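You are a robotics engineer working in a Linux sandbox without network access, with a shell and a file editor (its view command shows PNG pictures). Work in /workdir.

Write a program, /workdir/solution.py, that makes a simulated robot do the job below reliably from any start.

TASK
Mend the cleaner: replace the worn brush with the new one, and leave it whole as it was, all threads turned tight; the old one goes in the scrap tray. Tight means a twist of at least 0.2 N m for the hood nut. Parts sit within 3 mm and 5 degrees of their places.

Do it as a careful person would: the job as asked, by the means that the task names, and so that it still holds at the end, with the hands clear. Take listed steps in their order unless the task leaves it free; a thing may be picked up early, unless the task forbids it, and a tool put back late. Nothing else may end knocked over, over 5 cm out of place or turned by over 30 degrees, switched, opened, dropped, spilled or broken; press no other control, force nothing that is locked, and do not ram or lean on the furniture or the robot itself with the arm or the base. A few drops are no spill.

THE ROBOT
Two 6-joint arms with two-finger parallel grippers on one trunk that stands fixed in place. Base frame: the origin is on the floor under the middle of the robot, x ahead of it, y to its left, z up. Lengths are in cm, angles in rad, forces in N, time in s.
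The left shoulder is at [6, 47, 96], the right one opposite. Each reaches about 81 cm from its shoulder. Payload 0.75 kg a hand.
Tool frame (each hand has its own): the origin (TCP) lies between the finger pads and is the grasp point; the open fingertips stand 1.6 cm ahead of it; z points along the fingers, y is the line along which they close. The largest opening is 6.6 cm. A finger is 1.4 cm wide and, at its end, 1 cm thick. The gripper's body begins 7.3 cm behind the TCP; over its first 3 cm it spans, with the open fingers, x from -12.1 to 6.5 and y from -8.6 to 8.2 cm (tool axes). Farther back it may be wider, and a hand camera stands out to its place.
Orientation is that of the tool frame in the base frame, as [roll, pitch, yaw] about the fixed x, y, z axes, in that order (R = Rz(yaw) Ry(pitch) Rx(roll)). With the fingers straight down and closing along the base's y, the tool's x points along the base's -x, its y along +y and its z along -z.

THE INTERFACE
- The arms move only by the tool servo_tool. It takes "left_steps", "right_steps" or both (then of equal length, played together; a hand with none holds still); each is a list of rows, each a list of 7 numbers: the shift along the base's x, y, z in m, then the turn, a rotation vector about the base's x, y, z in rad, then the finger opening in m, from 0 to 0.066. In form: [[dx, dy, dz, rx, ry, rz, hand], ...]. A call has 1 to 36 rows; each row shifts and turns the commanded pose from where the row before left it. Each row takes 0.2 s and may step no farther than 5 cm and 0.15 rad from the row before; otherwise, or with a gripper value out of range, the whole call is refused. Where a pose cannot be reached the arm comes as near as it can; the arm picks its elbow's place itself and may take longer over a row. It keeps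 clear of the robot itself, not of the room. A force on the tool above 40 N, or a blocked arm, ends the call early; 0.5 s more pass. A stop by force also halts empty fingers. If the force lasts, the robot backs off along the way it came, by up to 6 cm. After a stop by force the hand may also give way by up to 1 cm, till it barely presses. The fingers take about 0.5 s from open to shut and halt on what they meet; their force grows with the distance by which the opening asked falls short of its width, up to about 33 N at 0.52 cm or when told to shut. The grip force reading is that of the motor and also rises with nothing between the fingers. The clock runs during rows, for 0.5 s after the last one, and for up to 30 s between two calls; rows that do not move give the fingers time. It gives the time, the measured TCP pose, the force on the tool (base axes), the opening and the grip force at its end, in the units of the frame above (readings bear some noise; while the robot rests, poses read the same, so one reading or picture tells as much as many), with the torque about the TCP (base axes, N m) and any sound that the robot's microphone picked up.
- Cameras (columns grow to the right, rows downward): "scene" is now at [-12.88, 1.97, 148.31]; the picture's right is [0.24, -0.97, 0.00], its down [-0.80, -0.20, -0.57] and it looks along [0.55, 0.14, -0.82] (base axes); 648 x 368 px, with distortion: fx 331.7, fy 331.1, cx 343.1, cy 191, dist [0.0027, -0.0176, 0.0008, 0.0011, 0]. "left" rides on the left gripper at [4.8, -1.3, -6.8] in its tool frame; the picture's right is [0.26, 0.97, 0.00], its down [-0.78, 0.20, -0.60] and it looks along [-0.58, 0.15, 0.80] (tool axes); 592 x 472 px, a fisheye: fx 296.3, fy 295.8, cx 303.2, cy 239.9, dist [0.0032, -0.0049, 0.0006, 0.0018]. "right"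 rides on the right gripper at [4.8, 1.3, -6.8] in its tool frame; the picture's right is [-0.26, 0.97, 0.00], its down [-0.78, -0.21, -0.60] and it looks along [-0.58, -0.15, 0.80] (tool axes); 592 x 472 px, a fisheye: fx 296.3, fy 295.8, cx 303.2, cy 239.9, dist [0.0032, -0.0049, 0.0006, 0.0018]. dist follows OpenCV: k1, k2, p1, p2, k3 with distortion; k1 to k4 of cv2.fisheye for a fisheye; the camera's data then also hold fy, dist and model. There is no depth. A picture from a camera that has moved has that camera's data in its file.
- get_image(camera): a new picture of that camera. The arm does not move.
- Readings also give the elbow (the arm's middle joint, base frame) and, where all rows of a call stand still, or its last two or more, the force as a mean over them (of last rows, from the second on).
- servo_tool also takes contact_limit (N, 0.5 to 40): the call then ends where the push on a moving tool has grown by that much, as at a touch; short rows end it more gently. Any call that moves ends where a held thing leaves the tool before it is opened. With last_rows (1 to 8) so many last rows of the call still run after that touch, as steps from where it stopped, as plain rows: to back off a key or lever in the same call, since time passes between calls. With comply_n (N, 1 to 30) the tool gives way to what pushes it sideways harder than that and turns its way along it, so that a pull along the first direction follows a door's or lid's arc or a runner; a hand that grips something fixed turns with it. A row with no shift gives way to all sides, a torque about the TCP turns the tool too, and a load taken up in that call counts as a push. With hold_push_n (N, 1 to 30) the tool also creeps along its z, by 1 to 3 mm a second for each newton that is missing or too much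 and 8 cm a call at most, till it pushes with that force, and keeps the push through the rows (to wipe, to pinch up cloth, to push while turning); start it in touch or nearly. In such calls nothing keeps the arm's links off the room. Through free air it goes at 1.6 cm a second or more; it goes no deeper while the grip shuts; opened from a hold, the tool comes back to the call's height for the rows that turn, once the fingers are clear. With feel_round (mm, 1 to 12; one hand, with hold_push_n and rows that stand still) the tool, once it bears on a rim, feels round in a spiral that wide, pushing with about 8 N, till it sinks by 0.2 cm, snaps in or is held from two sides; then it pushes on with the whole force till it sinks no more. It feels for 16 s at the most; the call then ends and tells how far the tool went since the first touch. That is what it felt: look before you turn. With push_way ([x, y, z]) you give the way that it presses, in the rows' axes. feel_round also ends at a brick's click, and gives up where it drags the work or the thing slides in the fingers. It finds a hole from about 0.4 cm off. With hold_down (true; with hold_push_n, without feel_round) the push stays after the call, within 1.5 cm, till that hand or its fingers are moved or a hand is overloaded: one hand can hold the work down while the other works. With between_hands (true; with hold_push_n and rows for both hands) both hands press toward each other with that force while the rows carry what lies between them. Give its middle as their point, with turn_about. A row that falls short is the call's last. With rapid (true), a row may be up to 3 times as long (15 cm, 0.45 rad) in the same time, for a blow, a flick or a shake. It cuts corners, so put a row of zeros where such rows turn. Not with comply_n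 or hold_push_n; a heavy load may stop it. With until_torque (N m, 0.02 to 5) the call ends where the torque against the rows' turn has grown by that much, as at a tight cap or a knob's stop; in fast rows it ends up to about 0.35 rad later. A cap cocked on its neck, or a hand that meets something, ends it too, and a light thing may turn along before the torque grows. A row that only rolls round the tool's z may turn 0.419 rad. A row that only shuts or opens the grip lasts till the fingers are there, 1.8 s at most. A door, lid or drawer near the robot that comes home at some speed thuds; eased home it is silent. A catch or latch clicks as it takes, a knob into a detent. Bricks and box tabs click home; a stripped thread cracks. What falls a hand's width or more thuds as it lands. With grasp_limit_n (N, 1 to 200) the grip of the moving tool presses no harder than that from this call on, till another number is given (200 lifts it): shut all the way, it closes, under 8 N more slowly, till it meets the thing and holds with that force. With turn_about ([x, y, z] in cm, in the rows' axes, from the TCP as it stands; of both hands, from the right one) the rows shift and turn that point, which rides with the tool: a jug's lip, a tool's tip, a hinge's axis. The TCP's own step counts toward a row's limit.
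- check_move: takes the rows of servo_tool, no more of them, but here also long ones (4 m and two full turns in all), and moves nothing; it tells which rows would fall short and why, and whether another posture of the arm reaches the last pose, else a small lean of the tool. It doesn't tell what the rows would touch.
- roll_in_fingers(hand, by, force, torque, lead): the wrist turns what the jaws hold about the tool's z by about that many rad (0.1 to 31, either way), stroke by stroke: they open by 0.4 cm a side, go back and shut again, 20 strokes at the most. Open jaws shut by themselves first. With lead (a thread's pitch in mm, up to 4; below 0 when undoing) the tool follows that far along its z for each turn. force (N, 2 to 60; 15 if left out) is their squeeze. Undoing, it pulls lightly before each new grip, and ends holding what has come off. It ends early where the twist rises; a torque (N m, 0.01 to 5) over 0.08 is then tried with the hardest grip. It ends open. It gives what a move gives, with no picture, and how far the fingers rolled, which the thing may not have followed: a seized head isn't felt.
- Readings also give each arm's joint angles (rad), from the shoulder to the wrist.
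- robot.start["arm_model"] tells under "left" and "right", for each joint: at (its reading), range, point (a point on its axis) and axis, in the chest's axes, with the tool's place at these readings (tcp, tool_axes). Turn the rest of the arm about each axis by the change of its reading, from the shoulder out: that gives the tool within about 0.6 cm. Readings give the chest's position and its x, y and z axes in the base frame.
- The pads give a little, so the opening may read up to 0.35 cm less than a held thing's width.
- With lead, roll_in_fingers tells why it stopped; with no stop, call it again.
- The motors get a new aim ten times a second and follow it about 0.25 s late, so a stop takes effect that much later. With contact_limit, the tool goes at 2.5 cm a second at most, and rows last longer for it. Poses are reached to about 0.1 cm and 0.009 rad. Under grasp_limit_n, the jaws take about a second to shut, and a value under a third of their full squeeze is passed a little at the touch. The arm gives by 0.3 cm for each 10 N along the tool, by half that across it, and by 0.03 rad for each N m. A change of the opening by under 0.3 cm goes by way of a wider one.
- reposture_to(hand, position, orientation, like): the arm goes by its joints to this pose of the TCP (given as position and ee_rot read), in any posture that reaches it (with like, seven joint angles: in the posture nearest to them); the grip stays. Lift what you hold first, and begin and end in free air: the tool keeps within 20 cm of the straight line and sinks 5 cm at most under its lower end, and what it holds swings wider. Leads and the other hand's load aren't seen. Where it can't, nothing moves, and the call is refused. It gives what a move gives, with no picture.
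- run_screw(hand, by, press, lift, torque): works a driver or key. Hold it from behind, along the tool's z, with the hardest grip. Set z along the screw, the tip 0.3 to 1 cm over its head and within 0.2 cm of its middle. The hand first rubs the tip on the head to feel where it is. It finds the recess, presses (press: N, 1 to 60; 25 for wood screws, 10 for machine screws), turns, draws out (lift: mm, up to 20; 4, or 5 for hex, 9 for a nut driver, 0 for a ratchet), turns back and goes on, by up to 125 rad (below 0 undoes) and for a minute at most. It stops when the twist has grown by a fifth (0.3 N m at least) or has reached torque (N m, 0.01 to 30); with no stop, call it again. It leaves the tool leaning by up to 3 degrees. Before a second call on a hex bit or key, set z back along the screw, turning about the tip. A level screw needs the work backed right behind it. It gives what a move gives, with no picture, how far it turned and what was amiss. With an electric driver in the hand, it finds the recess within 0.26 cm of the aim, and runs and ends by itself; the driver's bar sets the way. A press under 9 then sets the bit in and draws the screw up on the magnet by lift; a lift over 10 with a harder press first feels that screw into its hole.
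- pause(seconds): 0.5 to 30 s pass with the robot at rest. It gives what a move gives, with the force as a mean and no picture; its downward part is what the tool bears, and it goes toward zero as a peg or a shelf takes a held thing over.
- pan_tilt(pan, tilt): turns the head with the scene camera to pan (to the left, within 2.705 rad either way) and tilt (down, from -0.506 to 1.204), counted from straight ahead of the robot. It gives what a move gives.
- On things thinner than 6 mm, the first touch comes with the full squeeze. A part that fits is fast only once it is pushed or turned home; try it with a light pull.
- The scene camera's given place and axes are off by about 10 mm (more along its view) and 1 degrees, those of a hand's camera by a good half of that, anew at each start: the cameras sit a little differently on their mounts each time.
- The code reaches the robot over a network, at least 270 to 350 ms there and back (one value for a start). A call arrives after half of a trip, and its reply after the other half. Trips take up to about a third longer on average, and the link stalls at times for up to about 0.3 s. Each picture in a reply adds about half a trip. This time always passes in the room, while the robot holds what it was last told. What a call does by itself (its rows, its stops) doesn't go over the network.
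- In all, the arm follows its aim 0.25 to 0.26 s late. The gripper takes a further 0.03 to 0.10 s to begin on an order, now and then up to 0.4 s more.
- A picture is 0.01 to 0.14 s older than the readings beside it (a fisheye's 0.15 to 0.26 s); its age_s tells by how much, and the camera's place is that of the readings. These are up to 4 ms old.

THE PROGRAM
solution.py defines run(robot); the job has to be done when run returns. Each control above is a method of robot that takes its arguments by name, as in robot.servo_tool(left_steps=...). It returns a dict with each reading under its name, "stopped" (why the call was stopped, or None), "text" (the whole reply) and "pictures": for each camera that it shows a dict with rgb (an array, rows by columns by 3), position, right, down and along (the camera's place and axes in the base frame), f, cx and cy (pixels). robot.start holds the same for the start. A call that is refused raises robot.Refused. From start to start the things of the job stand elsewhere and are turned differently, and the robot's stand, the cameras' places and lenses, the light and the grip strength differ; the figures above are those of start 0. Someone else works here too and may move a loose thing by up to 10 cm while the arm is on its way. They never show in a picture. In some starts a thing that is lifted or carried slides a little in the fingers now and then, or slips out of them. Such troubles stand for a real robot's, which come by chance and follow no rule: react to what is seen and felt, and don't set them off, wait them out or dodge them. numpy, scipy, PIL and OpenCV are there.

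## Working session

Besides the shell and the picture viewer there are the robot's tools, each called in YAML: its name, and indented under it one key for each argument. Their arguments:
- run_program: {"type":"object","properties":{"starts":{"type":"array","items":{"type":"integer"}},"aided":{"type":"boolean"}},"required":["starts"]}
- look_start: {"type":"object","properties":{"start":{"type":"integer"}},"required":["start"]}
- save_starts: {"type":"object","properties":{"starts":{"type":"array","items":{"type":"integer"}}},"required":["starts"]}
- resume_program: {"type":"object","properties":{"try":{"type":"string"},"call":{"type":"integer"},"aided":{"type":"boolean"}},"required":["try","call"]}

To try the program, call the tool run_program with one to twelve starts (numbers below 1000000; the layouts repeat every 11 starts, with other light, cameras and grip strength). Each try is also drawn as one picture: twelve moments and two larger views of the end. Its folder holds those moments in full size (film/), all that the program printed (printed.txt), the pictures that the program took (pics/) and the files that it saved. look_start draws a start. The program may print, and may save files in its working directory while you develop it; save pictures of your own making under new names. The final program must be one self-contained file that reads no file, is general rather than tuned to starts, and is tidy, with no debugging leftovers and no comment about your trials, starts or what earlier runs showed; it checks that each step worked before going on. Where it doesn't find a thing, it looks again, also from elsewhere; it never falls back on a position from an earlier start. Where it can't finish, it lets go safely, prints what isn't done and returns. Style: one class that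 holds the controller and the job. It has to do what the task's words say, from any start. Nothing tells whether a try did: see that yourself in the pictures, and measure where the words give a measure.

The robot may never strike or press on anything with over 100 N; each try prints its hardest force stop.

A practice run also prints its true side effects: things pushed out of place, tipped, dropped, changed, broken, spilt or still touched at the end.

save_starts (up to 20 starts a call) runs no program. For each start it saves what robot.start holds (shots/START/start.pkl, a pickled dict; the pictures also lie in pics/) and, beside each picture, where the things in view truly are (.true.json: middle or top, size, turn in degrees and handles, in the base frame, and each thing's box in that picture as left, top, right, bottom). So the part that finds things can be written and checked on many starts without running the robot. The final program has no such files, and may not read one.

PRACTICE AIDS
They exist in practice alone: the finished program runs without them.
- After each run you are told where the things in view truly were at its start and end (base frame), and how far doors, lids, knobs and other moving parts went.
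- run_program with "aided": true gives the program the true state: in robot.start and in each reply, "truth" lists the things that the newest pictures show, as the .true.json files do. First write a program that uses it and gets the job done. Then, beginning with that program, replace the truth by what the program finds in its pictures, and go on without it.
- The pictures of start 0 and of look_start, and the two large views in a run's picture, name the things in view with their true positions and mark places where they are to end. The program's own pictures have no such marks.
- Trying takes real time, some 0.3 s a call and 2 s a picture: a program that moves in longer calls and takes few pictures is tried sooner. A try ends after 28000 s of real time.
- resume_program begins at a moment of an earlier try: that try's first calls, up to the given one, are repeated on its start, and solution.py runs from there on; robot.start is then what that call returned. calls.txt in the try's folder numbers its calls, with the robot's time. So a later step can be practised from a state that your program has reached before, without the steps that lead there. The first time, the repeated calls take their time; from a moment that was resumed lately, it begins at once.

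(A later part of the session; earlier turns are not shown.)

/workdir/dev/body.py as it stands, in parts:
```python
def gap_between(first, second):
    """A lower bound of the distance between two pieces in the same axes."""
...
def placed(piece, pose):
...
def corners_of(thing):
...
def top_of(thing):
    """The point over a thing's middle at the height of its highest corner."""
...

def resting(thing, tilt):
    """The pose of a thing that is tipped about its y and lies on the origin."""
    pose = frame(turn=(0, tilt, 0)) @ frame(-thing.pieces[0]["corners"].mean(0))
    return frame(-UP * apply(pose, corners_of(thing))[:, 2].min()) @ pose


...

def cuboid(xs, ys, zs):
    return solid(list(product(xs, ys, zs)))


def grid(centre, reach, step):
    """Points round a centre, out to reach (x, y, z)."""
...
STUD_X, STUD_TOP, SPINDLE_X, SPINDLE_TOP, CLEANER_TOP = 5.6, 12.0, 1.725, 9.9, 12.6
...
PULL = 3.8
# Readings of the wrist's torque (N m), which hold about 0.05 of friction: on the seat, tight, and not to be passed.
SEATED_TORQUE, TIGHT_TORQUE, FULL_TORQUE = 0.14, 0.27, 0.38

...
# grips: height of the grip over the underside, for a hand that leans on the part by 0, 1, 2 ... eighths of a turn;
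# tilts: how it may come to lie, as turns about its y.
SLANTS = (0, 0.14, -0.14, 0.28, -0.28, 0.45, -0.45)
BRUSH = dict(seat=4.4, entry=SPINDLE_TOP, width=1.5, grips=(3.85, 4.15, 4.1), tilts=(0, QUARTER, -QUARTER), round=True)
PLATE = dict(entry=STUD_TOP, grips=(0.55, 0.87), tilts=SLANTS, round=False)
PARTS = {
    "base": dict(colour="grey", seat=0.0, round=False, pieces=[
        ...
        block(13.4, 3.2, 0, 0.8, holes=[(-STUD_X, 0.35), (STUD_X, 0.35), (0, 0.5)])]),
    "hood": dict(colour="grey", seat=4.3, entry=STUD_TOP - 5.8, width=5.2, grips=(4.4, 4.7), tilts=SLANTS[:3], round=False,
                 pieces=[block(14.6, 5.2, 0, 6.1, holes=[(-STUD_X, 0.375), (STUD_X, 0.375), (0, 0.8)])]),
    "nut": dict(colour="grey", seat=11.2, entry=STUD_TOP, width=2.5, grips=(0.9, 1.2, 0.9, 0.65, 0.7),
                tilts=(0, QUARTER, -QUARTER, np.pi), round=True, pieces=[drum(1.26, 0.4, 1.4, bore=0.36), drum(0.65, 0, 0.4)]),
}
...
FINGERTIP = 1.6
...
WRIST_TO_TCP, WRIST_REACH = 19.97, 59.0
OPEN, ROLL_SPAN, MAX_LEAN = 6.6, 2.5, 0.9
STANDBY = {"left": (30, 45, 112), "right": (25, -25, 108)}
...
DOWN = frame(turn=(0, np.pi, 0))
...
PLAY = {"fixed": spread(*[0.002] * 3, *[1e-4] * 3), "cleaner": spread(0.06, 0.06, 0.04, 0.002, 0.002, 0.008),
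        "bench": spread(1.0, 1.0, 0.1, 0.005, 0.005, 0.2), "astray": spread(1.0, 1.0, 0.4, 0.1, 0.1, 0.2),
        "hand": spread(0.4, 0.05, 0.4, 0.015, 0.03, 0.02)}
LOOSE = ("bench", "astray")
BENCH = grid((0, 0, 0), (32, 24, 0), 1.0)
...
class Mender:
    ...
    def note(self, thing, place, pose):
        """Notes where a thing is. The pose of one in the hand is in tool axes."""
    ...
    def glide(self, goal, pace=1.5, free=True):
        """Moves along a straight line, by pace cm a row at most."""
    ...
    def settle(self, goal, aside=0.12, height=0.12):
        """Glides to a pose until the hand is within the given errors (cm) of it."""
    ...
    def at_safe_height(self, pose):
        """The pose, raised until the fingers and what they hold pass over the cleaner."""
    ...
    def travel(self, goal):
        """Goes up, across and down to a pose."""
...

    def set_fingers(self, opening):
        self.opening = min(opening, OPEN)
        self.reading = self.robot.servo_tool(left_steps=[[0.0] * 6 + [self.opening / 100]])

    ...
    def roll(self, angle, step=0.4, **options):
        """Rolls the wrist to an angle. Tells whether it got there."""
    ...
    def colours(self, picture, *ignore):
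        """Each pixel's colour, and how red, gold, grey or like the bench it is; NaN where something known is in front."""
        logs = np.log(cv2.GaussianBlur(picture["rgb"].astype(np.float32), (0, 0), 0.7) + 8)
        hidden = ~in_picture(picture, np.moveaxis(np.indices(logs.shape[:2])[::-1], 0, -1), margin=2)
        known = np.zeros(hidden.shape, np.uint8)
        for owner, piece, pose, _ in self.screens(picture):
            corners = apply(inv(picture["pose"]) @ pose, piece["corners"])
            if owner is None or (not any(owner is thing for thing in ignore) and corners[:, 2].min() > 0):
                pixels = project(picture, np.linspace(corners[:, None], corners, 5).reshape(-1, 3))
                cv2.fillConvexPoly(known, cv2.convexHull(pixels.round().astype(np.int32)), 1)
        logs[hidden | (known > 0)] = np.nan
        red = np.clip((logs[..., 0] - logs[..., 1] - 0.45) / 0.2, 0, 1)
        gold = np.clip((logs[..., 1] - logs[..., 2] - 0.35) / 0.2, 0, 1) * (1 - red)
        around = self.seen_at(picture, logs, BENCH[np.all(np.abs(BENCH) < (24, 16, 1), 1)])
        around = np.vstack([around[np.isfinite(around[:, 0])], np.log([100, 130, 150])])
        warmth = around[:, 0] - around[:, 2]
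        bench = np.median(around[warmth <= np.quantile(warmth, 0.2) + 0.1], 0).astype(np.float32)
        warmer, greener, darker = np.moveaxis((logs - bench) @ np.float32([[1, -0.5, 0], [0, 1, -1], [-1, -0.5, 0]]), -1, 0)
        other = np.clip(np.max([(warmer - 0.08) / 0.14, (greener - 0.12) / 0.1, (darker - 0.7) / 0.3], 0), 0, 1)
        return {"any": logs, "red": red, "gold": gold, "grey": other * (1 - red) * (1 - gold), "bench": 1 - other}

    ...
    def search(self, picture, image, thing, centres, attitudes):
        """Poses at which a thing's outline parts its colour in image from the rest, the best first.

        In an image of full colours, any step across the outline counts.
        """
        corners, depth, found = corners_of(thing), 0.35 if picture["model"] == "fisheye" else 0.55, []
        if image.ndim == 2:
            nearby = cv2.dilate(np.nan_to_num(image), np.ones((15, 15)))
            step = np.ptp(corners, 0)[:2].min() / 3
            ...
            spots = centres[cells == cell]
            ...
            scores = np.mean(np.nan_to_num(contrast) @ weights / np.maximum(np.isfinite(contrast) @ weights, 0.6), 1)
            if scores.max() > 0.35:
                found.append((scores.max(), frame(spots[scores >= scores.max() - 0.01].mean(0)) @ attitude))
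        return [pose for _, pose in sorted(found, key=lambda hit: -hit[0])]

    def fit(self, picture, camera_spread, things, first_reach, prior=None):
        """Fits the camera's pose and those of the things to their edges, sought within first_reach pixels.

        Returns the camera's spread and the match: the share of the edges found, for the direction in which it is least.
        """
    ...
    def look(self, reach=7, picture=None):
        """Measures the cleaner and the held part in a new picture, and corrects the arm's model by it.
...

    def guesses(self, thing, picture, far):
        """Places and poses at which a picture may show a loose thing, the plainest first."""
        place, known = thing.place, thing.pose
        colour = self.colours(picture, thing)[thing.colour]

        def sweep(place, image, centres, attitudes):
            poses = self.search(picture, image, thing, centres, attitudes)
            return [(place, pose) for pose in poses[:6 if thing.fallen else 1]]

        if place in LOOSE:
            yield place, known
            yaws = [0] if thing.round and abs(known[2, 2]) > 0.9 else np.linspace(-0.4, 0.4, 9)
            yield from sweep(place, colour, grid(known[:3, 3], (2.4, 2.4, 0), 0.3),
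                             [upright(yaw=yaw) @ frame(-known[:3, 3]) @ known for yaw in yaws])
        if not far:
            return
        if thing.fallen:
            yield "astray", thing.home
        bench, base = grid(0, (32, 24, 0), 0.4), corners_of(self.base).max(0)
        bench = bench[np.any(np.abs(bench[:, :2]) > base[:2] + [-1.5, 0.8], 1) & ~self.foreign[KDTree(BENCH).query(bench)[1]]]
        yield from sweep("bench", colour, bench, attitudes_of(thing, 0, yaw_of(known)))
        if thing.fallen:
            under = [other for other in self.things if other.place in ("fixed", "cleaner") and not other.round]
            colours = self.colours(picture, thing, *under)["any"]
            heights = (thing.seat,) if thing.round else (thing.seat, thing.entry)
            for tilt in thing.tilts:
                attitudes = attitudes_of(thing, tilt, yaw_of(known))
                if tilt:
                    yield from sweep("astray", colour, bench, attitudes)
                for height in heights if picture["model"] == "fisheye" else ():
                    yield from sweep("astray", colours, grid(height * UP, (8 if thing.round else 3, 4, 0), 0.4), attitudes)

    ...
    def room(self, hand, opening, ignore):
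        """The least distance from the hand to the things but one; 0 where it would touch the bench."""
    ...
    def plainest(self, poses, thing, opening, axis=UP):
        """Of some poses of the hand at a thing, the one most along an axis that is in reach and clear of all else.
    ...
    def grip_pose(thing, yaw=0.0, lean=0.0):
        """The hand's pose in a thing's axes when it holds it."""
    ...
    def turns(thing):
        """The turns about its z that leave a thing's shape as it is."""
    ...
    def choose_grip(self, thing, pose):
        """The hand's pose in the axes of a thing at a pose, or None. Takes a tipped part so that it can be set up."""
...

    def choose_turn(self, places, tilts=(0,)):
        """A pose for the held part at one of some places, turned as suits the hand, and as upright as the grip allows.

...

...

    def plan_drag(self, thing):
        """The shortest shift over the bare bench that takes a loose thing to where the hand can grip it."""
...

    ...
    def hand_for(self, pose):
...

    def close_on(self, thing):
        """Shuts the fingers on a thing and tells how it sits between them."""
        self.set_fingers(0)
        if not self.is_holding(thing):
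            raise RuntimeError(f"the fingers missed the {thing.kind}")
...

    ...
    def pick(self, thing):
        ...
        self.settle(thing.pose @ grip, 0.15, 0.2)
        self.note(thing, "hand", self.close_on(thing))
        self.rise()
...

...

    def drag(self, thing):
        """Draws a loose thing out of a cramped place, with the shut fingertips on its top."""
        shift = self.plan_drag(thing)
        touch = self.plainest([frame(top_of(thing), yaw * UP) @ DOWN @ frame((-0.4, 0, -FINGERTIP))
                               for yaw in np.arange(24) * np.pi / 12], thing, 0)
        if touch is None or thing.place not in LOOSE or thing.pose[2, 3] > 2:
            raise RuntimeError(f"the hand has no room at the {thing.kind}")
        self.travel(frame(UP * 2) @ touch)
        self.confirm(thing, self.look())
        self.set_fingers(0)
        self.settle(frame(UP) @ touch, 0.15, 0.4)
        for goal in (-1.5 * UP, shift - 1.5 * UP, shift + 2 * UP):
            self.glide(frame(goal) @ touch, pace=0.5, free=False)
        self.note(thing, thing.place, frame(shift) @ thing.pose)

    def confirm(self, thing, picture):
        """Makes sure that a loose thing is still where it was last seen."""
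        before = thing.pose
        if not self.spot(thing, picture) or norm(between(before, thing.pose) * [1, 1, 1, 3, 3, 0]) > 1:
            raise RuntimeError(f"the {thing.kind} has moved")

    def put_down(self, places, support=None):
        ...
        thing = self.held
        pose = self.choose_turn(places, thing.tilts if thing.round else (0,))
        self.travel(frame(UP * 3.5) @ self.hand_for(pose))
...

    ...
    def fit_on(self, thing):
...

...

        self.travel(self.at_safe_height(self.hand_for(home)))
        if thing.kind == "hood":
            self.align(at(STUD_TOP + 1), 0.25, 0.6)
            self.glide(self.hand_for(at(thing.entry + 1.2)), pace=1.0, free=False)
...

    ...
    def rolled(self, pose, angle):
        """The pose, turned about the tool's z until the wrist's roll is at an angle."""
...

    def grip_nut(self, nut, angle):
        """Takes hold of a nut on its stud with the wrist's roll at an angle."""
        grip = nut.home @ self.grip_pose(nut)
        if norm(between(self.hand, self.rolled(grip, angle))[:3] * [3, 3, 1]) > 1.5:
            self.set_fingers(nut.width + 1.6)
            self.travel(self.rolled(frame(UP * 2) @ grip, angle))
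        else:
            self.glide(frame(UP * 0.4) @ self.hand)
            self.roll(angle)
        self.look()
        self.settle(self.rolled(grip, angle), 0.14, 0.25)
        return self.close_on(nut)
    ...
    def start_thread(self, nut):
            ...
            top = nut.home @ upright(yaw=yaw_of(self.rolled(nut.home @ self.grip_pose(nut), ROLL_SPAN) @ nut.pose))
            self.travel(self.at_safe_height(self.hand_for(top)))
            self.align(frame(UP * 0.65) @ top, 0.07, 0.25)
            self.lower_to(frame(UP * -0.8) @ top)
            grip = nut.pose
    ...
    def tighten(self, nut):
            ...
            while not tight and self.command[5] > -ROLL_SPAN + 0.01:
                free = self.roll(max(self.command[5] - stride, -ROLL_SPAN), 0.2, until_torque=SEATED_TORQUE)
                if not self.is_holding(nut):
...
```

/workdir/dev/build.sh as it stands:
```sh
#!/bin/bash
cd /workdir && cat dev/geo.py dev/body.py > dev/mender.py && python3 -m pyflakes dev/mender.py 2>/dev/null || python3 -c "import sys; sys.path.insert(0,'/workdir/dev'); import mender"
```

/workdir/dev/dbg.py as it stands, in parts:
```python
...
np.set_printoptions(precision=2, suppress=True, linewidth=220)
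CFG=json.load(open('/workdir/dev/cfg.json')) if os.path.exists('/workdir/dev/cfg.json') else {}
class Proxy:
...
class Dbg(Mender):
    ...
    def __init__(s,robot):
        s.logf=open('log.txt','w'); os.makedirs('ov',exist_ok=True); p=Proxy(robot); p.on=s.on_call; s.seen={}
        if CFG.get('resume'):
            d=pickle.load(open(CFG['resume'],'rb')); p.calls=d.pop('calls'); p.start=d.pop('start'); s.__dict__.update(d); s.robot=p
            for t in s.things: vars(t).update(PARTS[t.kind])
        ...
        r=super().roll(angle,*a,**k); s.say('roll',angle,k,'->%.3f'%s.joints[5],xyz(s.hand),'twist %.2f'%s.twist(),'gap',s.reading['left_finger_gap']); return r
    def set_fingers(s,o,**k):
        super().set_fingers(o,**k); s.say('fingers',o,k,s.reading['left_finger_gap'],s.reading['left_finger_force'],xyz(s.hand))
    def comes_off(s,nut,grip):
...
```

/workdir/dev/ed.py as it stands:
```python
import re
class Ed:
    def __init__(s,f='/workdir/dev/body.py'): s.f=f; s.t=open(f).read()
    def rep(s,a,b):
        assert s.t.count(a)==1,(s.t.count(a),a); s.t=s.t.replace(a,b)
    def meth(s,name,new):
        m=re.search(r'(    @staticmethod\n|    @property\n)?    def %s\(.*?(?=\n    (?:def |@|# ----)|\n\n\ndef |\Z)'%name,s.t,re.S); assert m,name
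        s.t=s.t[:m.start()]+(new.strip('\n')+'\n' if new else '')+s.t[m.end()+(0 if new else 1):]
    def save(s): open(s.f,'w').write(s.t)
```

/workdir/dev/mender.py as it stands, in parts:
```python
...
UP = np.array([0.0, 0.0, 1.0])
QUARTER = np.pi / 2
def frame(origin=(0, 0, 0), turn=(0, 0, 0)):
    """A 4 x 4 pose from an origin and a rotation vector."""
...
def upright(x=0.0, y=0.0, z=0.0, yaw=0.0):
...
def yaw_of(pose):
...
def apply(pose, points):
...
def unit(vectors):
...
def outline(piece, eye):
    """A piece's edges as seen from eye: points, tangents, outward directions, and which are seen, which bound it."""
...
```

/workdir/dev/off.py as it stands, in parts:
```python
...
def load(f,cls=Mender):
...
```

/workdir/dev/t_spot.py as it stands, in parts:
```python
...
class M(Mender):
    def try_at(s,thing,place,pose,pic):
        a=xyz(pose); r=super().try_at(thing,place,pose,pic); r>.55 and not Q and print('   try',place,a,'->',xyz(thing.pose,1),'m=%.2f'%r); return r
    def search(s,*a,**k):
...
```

```bash
cd /workdir/dev && cp body.py body_v2.py && cat > /tmp/e4.py <<'EOF'
import sys,re; sys.path.insert(0,'/workdir/dev')
from ed import Ed
e=Ed()
a=e.t.index('def resting(thing, tilt):'); b=e.t.index('def cuboid(xs')
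e.t=e.t[:a]+'''def resting(thing, tilt=(0, 0)):
    """The pose of a thing that is tipped about its x and y and lies on the origin."""
    pose = frame(turn=(*tilt, 0)) @ frame(-thing.pieces[0]["corners"].mean(0))
    return frame(-UP * apply(pose, corners_of(thing))[:, 2].min()) @ pose


def fanned(thing, attitude, reach):
    """An attitude, turned about the vertical to either side, where that changes the thing's outline."""
    step = 0.25 if thing.round else 0.1
    count = 0 if thing.round and abs(attitude[2, 2]) > 0.9 else round(reach / step)
    return [upright(yaw=index * step) @ attitude for index in range(-count, count + 1)]


def either_way(*tilts):
    return [(0, 0)] + [(sign * x, sign * y) for x, y in tilts for sign in (1, -1)]


'''+e.t[b:]
e.rep('''# tilts: how it may come to lie, as turns about its y.
SLANTS = (0, 0.14, -0.14, 0.28, -0.28, 0.45, -0.45)
BRUSH = dict(seat=4.4, entry=SPINDLE_TOP, width=1.5, grips=(3.85, 4.15, 4.1), tilts=(0, QUARTER, -QUARTER), round=True)
PLATE = dict(entry=STUD_TOP, grips=(0.55, 0.87), tilts=SLANTS, round=False)
''','''# tilts: how it may come to lie, as turns about its x and y.
BRUSH = dict(seat=4.4, entry=SPINDLE_TOP, width=1.5, grips=(3.85, 4.15, 4.1), tilts=either_way((0, QUARTER)), round=True)
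PLATE = dict(entry=STUD_TOP, grips=(0.55, 0.87), round=False,
             tilts=either_way((0.4, 0), (0.8, 0), (1.4, 0), (0, 0.14), (0, 0.28), (0, 0.45)))
''')
e.rep('''grips=(4.4, 4.7), tilts=SLANTS[:3], round=False,
                 pieces=''','''grips=(4.4, 4.7), round=False,
                 tilts=either_way((0, 0.14), (0.2, 0)),
                 pieces=''')
e.rep('''                tilts=(0, QUARTER, -QUARTER, np.pi), round=True, pieces=[''','''                tilts=either_way((0, QUARTER)) + [(0, np.pi)], round=True,
                pieces=[''')
e.rep('''            if scores.max() > 0.35:
                found.append((scores.max(), frame(spots[scores >= scores.max() - 0.01].mean(0)) @ attitude))
        return [pose for _, pose in sorted(found, key=lambda hit: -hit[0])]
''','''            if scores.max() > 0.35:
                found.append((scores.max(), frame(spots[scores >= scores.max() - 0.01].mean(0)) @ attitude))
        poses = []
        for _, pose in sorted(found, key=lambda hit: -hit[0]):
            if len(poses) < 4 and all(norm(pose[:3, 3] - other[:3, 3]) > 2 for other in poses):
                poses.append(pose)
        return poses
''')
e.rep('"""Poses at which a thing\'s outline','"""A few poses at which a thing\'s outline')
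e.meth('guesses','''
    def guesses(self, thing, picture, far):
        """Places and poses at which a picture may show a loose thing, the plainest first."""
        place, known = thing.place, thing.pose
        colour = self.colours(picture, thing)[thing.colour]
        if place in LOOSE:
            yield place, known
            for pose in self.search(picture, colour, thing, grid(known[:3, 3], (2.4, 2.4, 0), 0.3),
                                    fanned(thing, frame(-known[:3, 3]) @ known, 0.4))[:1]:
                yield place, pose
        if not far:
            return
        bench, base = grid(0, (32, 24, 0), 0.4), corners_of(self.base).max(0)
        bench = bench[np.any(np.abs(bench[:, :2]) > base[:2] + [-1.5, 0.8], 1) & ~self.foreign[KDTree(BENCH).query(bench)[1]]]
        hits = self.search(picture, colour, thing, bench, fanned(thing, upright(yaw=yaw_of(known)), QUARTER))
        for pose in hits[:None if thing.fallen else 2]:
            yield "bench", pose
        if not thing.fallen:
            return
        regions = [(colour, hit, (2.4, 2.4, 0)) for hit in hits]
        if picture["model"] == "fisheye":
            yield "astray", thing.home
            under = [other for other in self.things if other.place in ("fixed", "cleaner") and not other.round]
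            colours = self.colours(picture, thing, *under)["any"]
            regions += [(colours, frame(thing.seat * UP), (8, 4, 0))] if thing.round else [
                (colours, frame(height * UP), (3, 4, 0)) for height in (thing.seat, thing.entry)]
        for (image, middle, reach), tilt in product(regions, thing.tilts):
            attitudes = fanned(thing, upright(yaw=yaw_of(middle)) @ resting(thing, tilt), QUARTER if thing.round else 0.3)
            for pose in self.search(picture, image, thing, grid(middle[:3, 3], reach, 0.3), attitudes)[:1 + 2 * thing.round]:
                yield "astray", pose
''')
e.rep('''        other = np.clip(np.max([(warmer - 0.08) / 0.14, (greener - 0.12) / 0.1, (darker - 0.7) / 0.3], 0), 0, 1)
        return {"any": logs, "red": red, "gold": gold, "grey": other * (1 - red) * (1 - gold), "bench": 1 - other}''',
'''        green = np.clip((greener - 0.12) / 0.1, 0, 1)
        other = np.clip(np.max([(warmer - 0.08) / 0.14, green, (darker - 0.7) / 0.3], 0), 0, 1)
        grey = other * (1 - red) * (1 - gold) * (1 - green)
        return {"any": logs, "red": red, "gold": gold, "grey": grey, "bench": 1 - other}''')
e.rep("def choose_turn(self, places, tilts=(0,)):","def choose_turn(self, places, tilts=((0, 0),)):")
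e.rep("self.choose_turn(places, thing.tilts if thing.round else (0,))","self.choose_turn(places, thing.tilts[:None if thing.round else 1])")
e.meth('plan_drag','''
    def plan_drag(self, thing, level):
        """The shortest shift over the bare bench that takes a loose thing to where, lying level, it can be gripped."""
        others = [placed(piece, other.pose) for other in self.things for piece in other.pieces
                  if other.place and other is not thing]
        for shift in sorted(grid(0, (12, 12, 0), 2), key=lambda shift: norm(shift) + 0.2 * abs(shift @ level[:3, 0]))[1:]:
            way = [placed(thing.pieces[0], frame(share * shift) @ thing.pose) for share in (0.25, 0.5, 0.75, 1)]
            if (min(gap_between(piece, other) for piece, other in product(way, others)) > -0.2
                    and not self.foreign[KDTree(BENCH).query(way[-1]["corners"])[1]].any()):
                grip = self.choose_grip(thing, frame(shift) @ level)
                if grip is not None and self.room(frame(shift) @ level @ grip, thing.width + 1.6, thing) > 0.55:
                    return shift + 0.7 * unit(shift)
        raise RuntimeError(f"the hand has no room at the {thing.kind}")
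''')
e.meth('drag','''
    def drag(self, thing):
        """Draws a loose thing out of a cramped place, or off what it leans on, with the fingertips on its top."""
        top, size = top_of(thing), np.ptp(corners_of(thing), 0)
        level = thing.pose if thing.round else upright(*top[:2], 0, yaw_of(thing.pose))
        shift, opening = self.plan_drag(thing, level), 0.4 * size[0]
        touch = self.plainest([upright(*top, yaw_of(level) + yaw + QUARTER) @ DOWN @ frame(turn=(0, lean, 0))
                               @ frame((-0.4, 0, -FINGERTIP)) for yaw, lean in product(self.turns(thing), (0, -0.3, 0.3, -0.6, 0.6))],
                              thing, opening)
        if touch is None or thing.place not in LOOSE or thing.pose[2, 3] > 3:
            raise RuntimeError(f"the hand has no room at the {thing.kind}")
        self.set_fingers(opening)
        self.travel(frame(UP * 2) @ touch)
        self.confirm(thing, self.look())
        self.settle(frame(UP * 0.8) @ touch, 0.15, 0.4)
        press = UP * (apply(level, corners_of(thing))[:, 2].max() - top[2] - 1.3)
        for goal in (press, shift + press, shift + 2 * UP):
            self.glide(frame(goal) @ touch, pace=0.5, free=False)
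        self.note(thing, "astray", frame(shift) @ level)
        thing.fallen = True
''')
e.meth('grip_nut','''
    def grip_nut(self, nut, angle):
        """Takes hold of a nut on its stud with the wrist's roll at an angle."""
        grip = nut.home @ self.grip_pose(nut)
        if self.opening != nut.width + 1.6:
            self.set_fingers(nut.width + 1.6)
        self.travel(self.at_safe_height(self.rolled(grip, angle)))
        self.look()
        self.settle(self.rolled(grip, angle), 0.14, 0.25)
        return self.close_on(nut, FIRM_GRIP)
''')
e.rep('''                free = self.roll(max(self.command[5] - stride, -ROLL_SPAN), 0.2, until_torque=SEATED_TORQUE)''',
      '''                free = self.roll(max(self.command[5] - stride, -ROLL_SPAN), 0.2, until_torque=JAM_TORQUE)''')
e.rep('''hold about 0.05 of friction: on the seat, tight, and not to be passed.
SEATED_TORQUE, TIGHT_TORQUE, FULL_TORQUE = 0.14, 0.27, 0.38''','''hold about 0.05 of friction: on the seat, jammed, tight, not to be passed.
SEATED_TORQUE, JAM_TORQUE, TIGHT_TORQUE, FULL_TORQUE = 0.14, 0.19, 0.27, 0.38''')
e.rep('''OPEN, ROLL_SPAN, MAX_LEAN''','''GENTLE_GRIP, FIRM_GRIP = 10, 200
OPEN, ROLL_SPAN, MAX_LEAN''')
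e.meth('set_fingers','''
    def set_fingers(self, opening, force=FIRM_GRIP):
        self.opening = min(opening, OPEN)
        self.reading = self.robot.servo_tool(left_steps=[[0.0] * 6 + [self.opening / 100]], grasp_limit_n=force)
''')
e.rep('''    def close_on(self, thing):
        """Shuts the fingers on a thing and tells how it sits between them."""
        self.set_fingers(0)
''','''    def close_on(self, thing, force):
        """Shuts the fingers on a thing and tells how it sits between them."""
        self.set_fingers(0, force)
''')
e.rep('self.note(thing, "hand", self.close_on(thing))','self.note(thing, "hand", self.close_on(thing, GENTLE_GRIP))')
e.rep('''        self.travel(self.at_safe_height(self.hand_for(home)))
''','''        self.travel(self.at_safe_height(self.hand_for(home)))
        self.set_fingers(0, FIRM_GRIP)
''')
e.rep('''            self.travel(self.at_safe_height(self.hand_for(top)))
''','''            self.travel(self.at_safe_height(self.hand_for(top)))
            self.set_fingers(0, FIRM_GRIP)
''')
e.save()
d=Ed('/workdir/dev/dbg.py')
d.rep("""    def set_fingers(s,o,**k):
        super().set_fingers(o,**k);""","""    def set_fingers(s,o,*k):
        super().set_fingers(o,*k);""")
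d.rep("""        if CFG.get('resume'):
""","""        if CFG.get('resume') and '/ov/' in CFG['resume']:
            import off; m,pic=off.load(CFG['resume']); s.__dict__.update(m.__dict__); p.calls=pic['n']; s.robot=p; s.reading=robot.start
        elif CFG.get('resume'):
""")
d.save()
EOF
python3 /tmp/e4.py && ./build.sh && python3 t_spot.py 028_start124:307:3 028_start124:315:3 028_start129:304:3 028_start129:306:3 027_start129:256:6 027_start122:226:1 026_start113:174:5 026_start112:273:3 026_start114:352:3 2>&1 | grep -v "WARN"
```

```text
   try astray [17.    5.31  0.87 -0.09 45.84] -> [16.99  5.37  0.93  0.15 43.56] m=0.97
028_start124 307 bridge True astray [16.99  5.37  0.93  0.15 43.56] m=0.97 cleaner m=0.50 2.4s
  grip None 0.0s
   try astray [17.05  5.31  0.87  0.31 45.84] -> [17.09  5.29  1.03  0.25 43.58] m=0.97
028_start124 315 bridge True astray [17.09  5.29  1.03  0.25 43.58] m=0.97 cleaner m=0.50 2.1s
  grip None 0.0s
   try bench [20.8   8.4   0.   -0.34  0.  ] -> [20.9   8.41  0.18  0.46  0.18] m=0.64
   try astray [21.1   8.4   0.   -0.34  0.  ] -> [20.79  8.44  0.66  0.26  9.82] m=0.77
   try astray [20.8   8.56  0.47 -0.34 22.92] -> [20.77  8.56  0.86  0.41 21.48] m=0.86
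028_start129 304 bridge True astray [20.77  8.56  0.86  0.41 21.48] m=0.86 cleaner m=0.50 1.9s
  grip (array([ 20.43,   7.83,   2.71, -13.43,  38.61]), 'room 1.27') 0.1s
   try astray [20.8   8.4   0.    0.55  0.  ] -> [20.71  8.54  0.62  0.25  6.36] m=0.69
   try astray [20.8   8.56  0.47  0.55 22.92] -> [20.73  8.7   0.63  0.22 27.28] m=0.97
028_start129 306 bridge True astray [20.73  8.7   0.63  0.22 27.28] m=0.97 cleaner m=0.50 1.9s
  grip (array([20.97,  7.87,  2.25, -2.41, 27.77]), 'room 0.00') 0.1s
   try astray [ -1.77   7.81   1.35 -71.62  90.  ] -> [ -1.86   7.45   1.34 -67.26  87.55] m=0.82
   try astray [-1.26  3.27  1.35 85.94 90.  ] -> [-1.21  3.26  1.46 88.65 89.37] m=0.69
   try astray [ -0.83   4.69   1.35 108.38  90.  ] -> [ -0.81   4.61   1.54 109.47  88.65] m=0.77
027_start129 256 worn brush True astray [ -1.86   7.45   1.34 -67.26  87.55] m=0.82 cleaner m=0.90 3.9s
  grip None 0.6s
   try astray [0.65 0.57 5.32 5.73 8.02] -> [0.76 0.16 5.31 5.62 9.09] m=0.83
027_start122 226 hood True astray [0.76 0.16 5.31 5.62 9.09] m=0.83 cleaner m=0.26 6.7s
  grip (array([ 0.24,  0.4 , 10.89,  5.62,  9.09]), 'room 1.64') 0.0s
026_start113 174 nut False None [ 5.6   0.   11.84  0.    0.  ] m=0.38 cleaner m=0.82 3.8s
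   try astray [  -1.72  -21.71    1.19 -101.46   80.21] -> [  -1.91  -21.45    1.06 -105.74   68.08] m=0.66
026_start112 273 bridge True astray [  -1.91  -21.45    1.06 -105.74   68.08] m=0.66 cleaner m=0.77 10.1s
  grip None 0.0s
   try bench [-10.4   10.8    0.    -0.35   0.  ] -> [-10.18  10.51   0.03   1.77   0.03] m=0.60
   try astray [-10.46  10.19   0.92   5.38   8.02] -> [-10.6   10.29   1.86   3.76  15.36] m=0.93
026_start114 352 bridge True astray [-10.6   10.29   1.86   3.76  15.36] m=0.93 cleaner m=0.70 4.9s
  grip (array([-9.81, 10.23,  3.45,  3.76, 15.36]), 'room 0.83') 0.0s
```

```bash
cd /workdir/dev && python3 - <<'EOF'
from ed import Ed
e=Ed()
e.rep('''        thing.match = self.fit(picture, PLAY["fixed"], [thing], 7 if picture["model"] == "fisheye" else 3)[1]
        return thing.match
''','''        match = self.fit(picture, PLAY["fixed"], [thing], 7 if picture["model"] == "fisheye" else 3)[1]
        sunk = min(gap_between(placed(piece, thing.pose), self.base.pieces[0]) for piece in thing.pieces) < -1
        return 0.0 if sunk else match
''')
e.save()
EOF
./build.sh; sed -i 's/r>.55 and not Q/(r>.55 or V>1) and not Q/' t_spot.py; V=2 python3 t_spot.py 026_start113:174:5 027_start129:256:6 2>&1 | grep -v "WARN\|search" | head -80
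```

```text
   try bench [  0.4 -18.4   0.    0.    0. ] -> [  0.41 -18.31  -0.01  -0.     0.01] m=0.26
   try bench [-6.4 20.   0.   0.   0. ] -> [-6.08 20.19  0.   -0.    0.  ] m=0.16
   try bench [29.2 20.   0.   0.   0. ] -> [29.29 19.97 -0.   -0.    0.01] m=0.30
   try bench [12. 20.  0.  0.  0.] -> [11.98 19.9  -0.    0.    0.01] m=0.14
   try astray [ 5.6   0.   11.84  0.    0.  ] -> [ 5.65 -0.02 11.73 -0.05  0.59] m=0.16
   try astray [  0.4 -18.4   0.    0.    0. ] -> [  0.44 -18.49  -0.04   0.64   7.41] m=0.28
   try astray [  0.64 -16.9    1.26 -85.94  90.  ] -> [  0.64 -17.06   1.14 -79.95  82.23] m=0.24
   try astray [  0.76 -16.9    1.26 -94.06  90.  ] -> [  0.83 -16.89   1.23 -91.5   88.21] m=0.31
   try astray [  0.4 -18.7   1.4 180.    0. ] -> [   0.35  -18.56    1.33 -179.94  172.07] m=0.24
   try astray [-6.4 20.   0.   0.   0. ] -> [-6.08 20.21 -0.05 -0.2   6.72] m=0.16
   try astray [-6.16 18.5   1.26 85.94 90.  ] -> [-6.23 18.78  1.31 89.04 86.94] m=0.22
   try astray [ -6.08  20.55   1.26 -71.62  90.  ] -> [ -5.9   20.6    1.24 -77.1   84.74] m=0.14
   try astray [-6.04 18.5   1.26 94.06 90.  ] -> [-6.09 18.74  1.32 93.28 86.38] m=0.15
   try astray [ -3.87  18.55   1.26 108.38  90.  ] -> [ -3.7   18.82   1.3  103.11  86.12] m=0.11
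   try astray [ -5.89  20.6    1.26 -94.06  90.  ] -> [ -5.94  20.62   1.26 -90.34  85.95] m=0.14
   try astray [ -6.1  20.3   1.4 180.    0. ] -> [  -5.93   20.23    1.35 -179.86  176.6 ] m=0.11
   try astray [29.2 20.   0.   0.   0. ] -> [29.26 20.14 -0.    0.15  3.2 ] m=0.25
   try astray [27.81 18.94  1.26 57.3  90.  ] -> [27.84 19.14  1.29 59.6  87.65] m=0.23
   try astray [31.11 19.24  1.26 57.3  90.  ] -> [31.28 19.19  1.28 61.92 88.38] m=0.18
   try astray [  29.24   20.46    1.26 -122.7    90.  ] -> [  29.2    20.64    1.25 -117.64   86.59] m=0.20
   try astray [28.36 18.5   1.26 94.06 90.  ] -> [28.68 18.56  1.24 93.24 80.56] m=0.27
   try astray [12. 20.  0.  0.  0.] -> [11.96 20.09 -0.02 -0.01  4.26] m=0.14
   try astray [11.57 18.85  1.26 71.62 90.  ] -> [11.51 18.93  1.28 74.94 86.81] m=0.21
   try astray [12.06 18.8   1.26 94.06 90.  ] -> [12.09 18.92  1.27 91.6  87.42] m=0.12
   try astray [ 2.4   3.15 11.2   0.    0.  ] -> [ 2.41  3.29 11.08 -0.2   6.75] m=0.32
   try astray [ 2.1  0.6 11.2  0.   0. ] -> [ 2.27  0.77 10.94 -0.01  1.8 ] m=0.17
   try astray [ 1.2 -2.7 11.2  0.   0. ] -> [ 1.18 -2.72 11.06 -0.    0.36] m=0.26
   try astray [  1.44   1.2   12.46 -85.94  90.  ] -> [  1.42   1.25  12.57 -87.65  86.81] m=0.31
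   try astray [ 2.21 -2.86 12.46 57.3  90.  ] -> [ 2.22 -2.85 12.36 55.74 89.6 ] m=0.34
   try astray [ 0.24 -2.41 12.46 42.97 90.  ] -> [ 0.2  -2.42 12.35 41.96 88.84] m=0.38
   try astray [ 2.46  2.4  12.46 94.06 90.  ] -> [ 2.46  2.43 12.35 91.41 87.33] m=0.31
   try astray [  2.66  -1.91  12.46 137.03  90.  ] -> [  2.62  -2.12  12.23 130.21  89.48] m=0.34
   try astray [   0.21    1.51   12.46 -137.03   90.  ] -> [   0.18    1.59   12.36 -137.65   84.73] m=0.11
   try astray [  2.1  -1.2  12.6 180.    0. ] -> [   2.11   -1.21   12.62 -179.98  179.02] m=0.28
   try astray [  2.4   3.9  12.6 180.    0. ] -> [   2.41    4.06   12.35 -179.69  172.61] m=0.35
   try astray [  0.9   -2.85  12.6  180.     0.  ] -> [  0.83  -2.88  12.74 179.93 175.89] m=0.22
026_start113 174 nut False None [ 5.6   0.   11.84  0.    0.  ] m=0.38 cleaner m=0.82 4.4s
   try bench [-1.6  6.4  0.   0.   0. ] -> [-1.66  6.29  0.02  0.    0.03] m=0.40
   try astray [-1.73  0.    4.4   0.    0.  ] -> [-1.84  0.08  4.04  0.02  2.08] m=0.10
   try astray [-1.6   6.25  0.    0.    0.  ] -> [-1.64  6.08 -0.27  0.    3.34] m=0.41
   try astray [ -1.77   7.81   1.35 -71.62  90.  ] -> [ -1.86   7.45   1.34 -67.26  87.55] m=0.00
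   try astray [ -3.04   6.17   1.35 -14.32  90.  ] -> [ -3.18   5.94   1.29 -10.67  89.48] m=0.42
   try astray [-1.26  3.27  1.35 85.94 90.  ] -> [-1.21  3.26  1.46 88.65 89.37] m=0.69
   try astray [ -0.83   4.69   1.35 108.38  90.  ] -> [ -0.81   4.61   1.54 109.47  88.65] m=0.77
   try astray [ -1.49   7.88   1.35 -94.06  90.  ] -> [ -1.7    7.6    1.35 -85.19  89.14] m=0.00
   try astray [  -0.2    10.05    1.35 -122.7    90.  ] -> [  -0.13    9.88    1.48 -123.45   88.86] m=0.50
   try astray [ 1.8 -1.2  4.4  0.   0. ] -> [ 1.92 -0.75  4.31  0.25  4.73] m=0.29
   try astray [ 1.05 -3.6   4.4   0.    0.  ] -> [ 0.96 -3.34  4.5  -0.04  2.16] m=0.15
   try astray [-7.8   0.15  4.4   0.    0.  ] -> [-7.53  0.32  4.46 -0.03  4.87] m=0.34
   try astray [ -0.84  -0.53   5.76 -14.32  90.  ] -> [ -0.71  -0.65   5.52 -12.57  88.59] m=0.19
   try astray [ 2.76 -1.27  5.76 14.32 90.  ] -> [ 2.75 -1.17  5.62  7.94 86.28] m=0.26
   try astray [ 3.7  -4.55  5.76 57.3  90.  ] -> [ 3.81 -4.58  5.84 60.62 88.3 ] m=0.25
   try astray [  2.34  -1.27   5.76 165.68  90.  ] -> [  2.32  -1.15   5.89 168.31  86.82] m=0.44
   try astray [   5.94   -0.53    5.76 -165.68   90.  ] -> [   5.77   -0.74    5.49 -168.28   83.56] m=0.19
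   try astray [   4.      0.11    5.76 -151.35   90.  ] -> [   4.02    0.08    5.68 -152.5    88.05] m=0.21
027_start129 256 worn brush True astray [ -0.81   4.61   1.54 109.47  88.65] m=0.77 cleaner m=0.90 4.0s
  grip None 0.4s
```

```bash
cd /workdir/dev && sed -i 's/for piece in thing.pieces) < -1$/for piece in thing.pieces) < -0.7/' body.py && ./build.sh && grep -n "sunk" mender.py; cat cfg.json; cat ../solution.py
```

```text
881:        sunk = min(gap_between(placed(piece, thing.pose), self.base.pieces[0]) for piece in thing.pieces) < -0.7
882:        return 0.0 if sunk else match
{"truth":1}
import sys
sys.path.insert(0, '/workdir/dev')
from dbg import run
```

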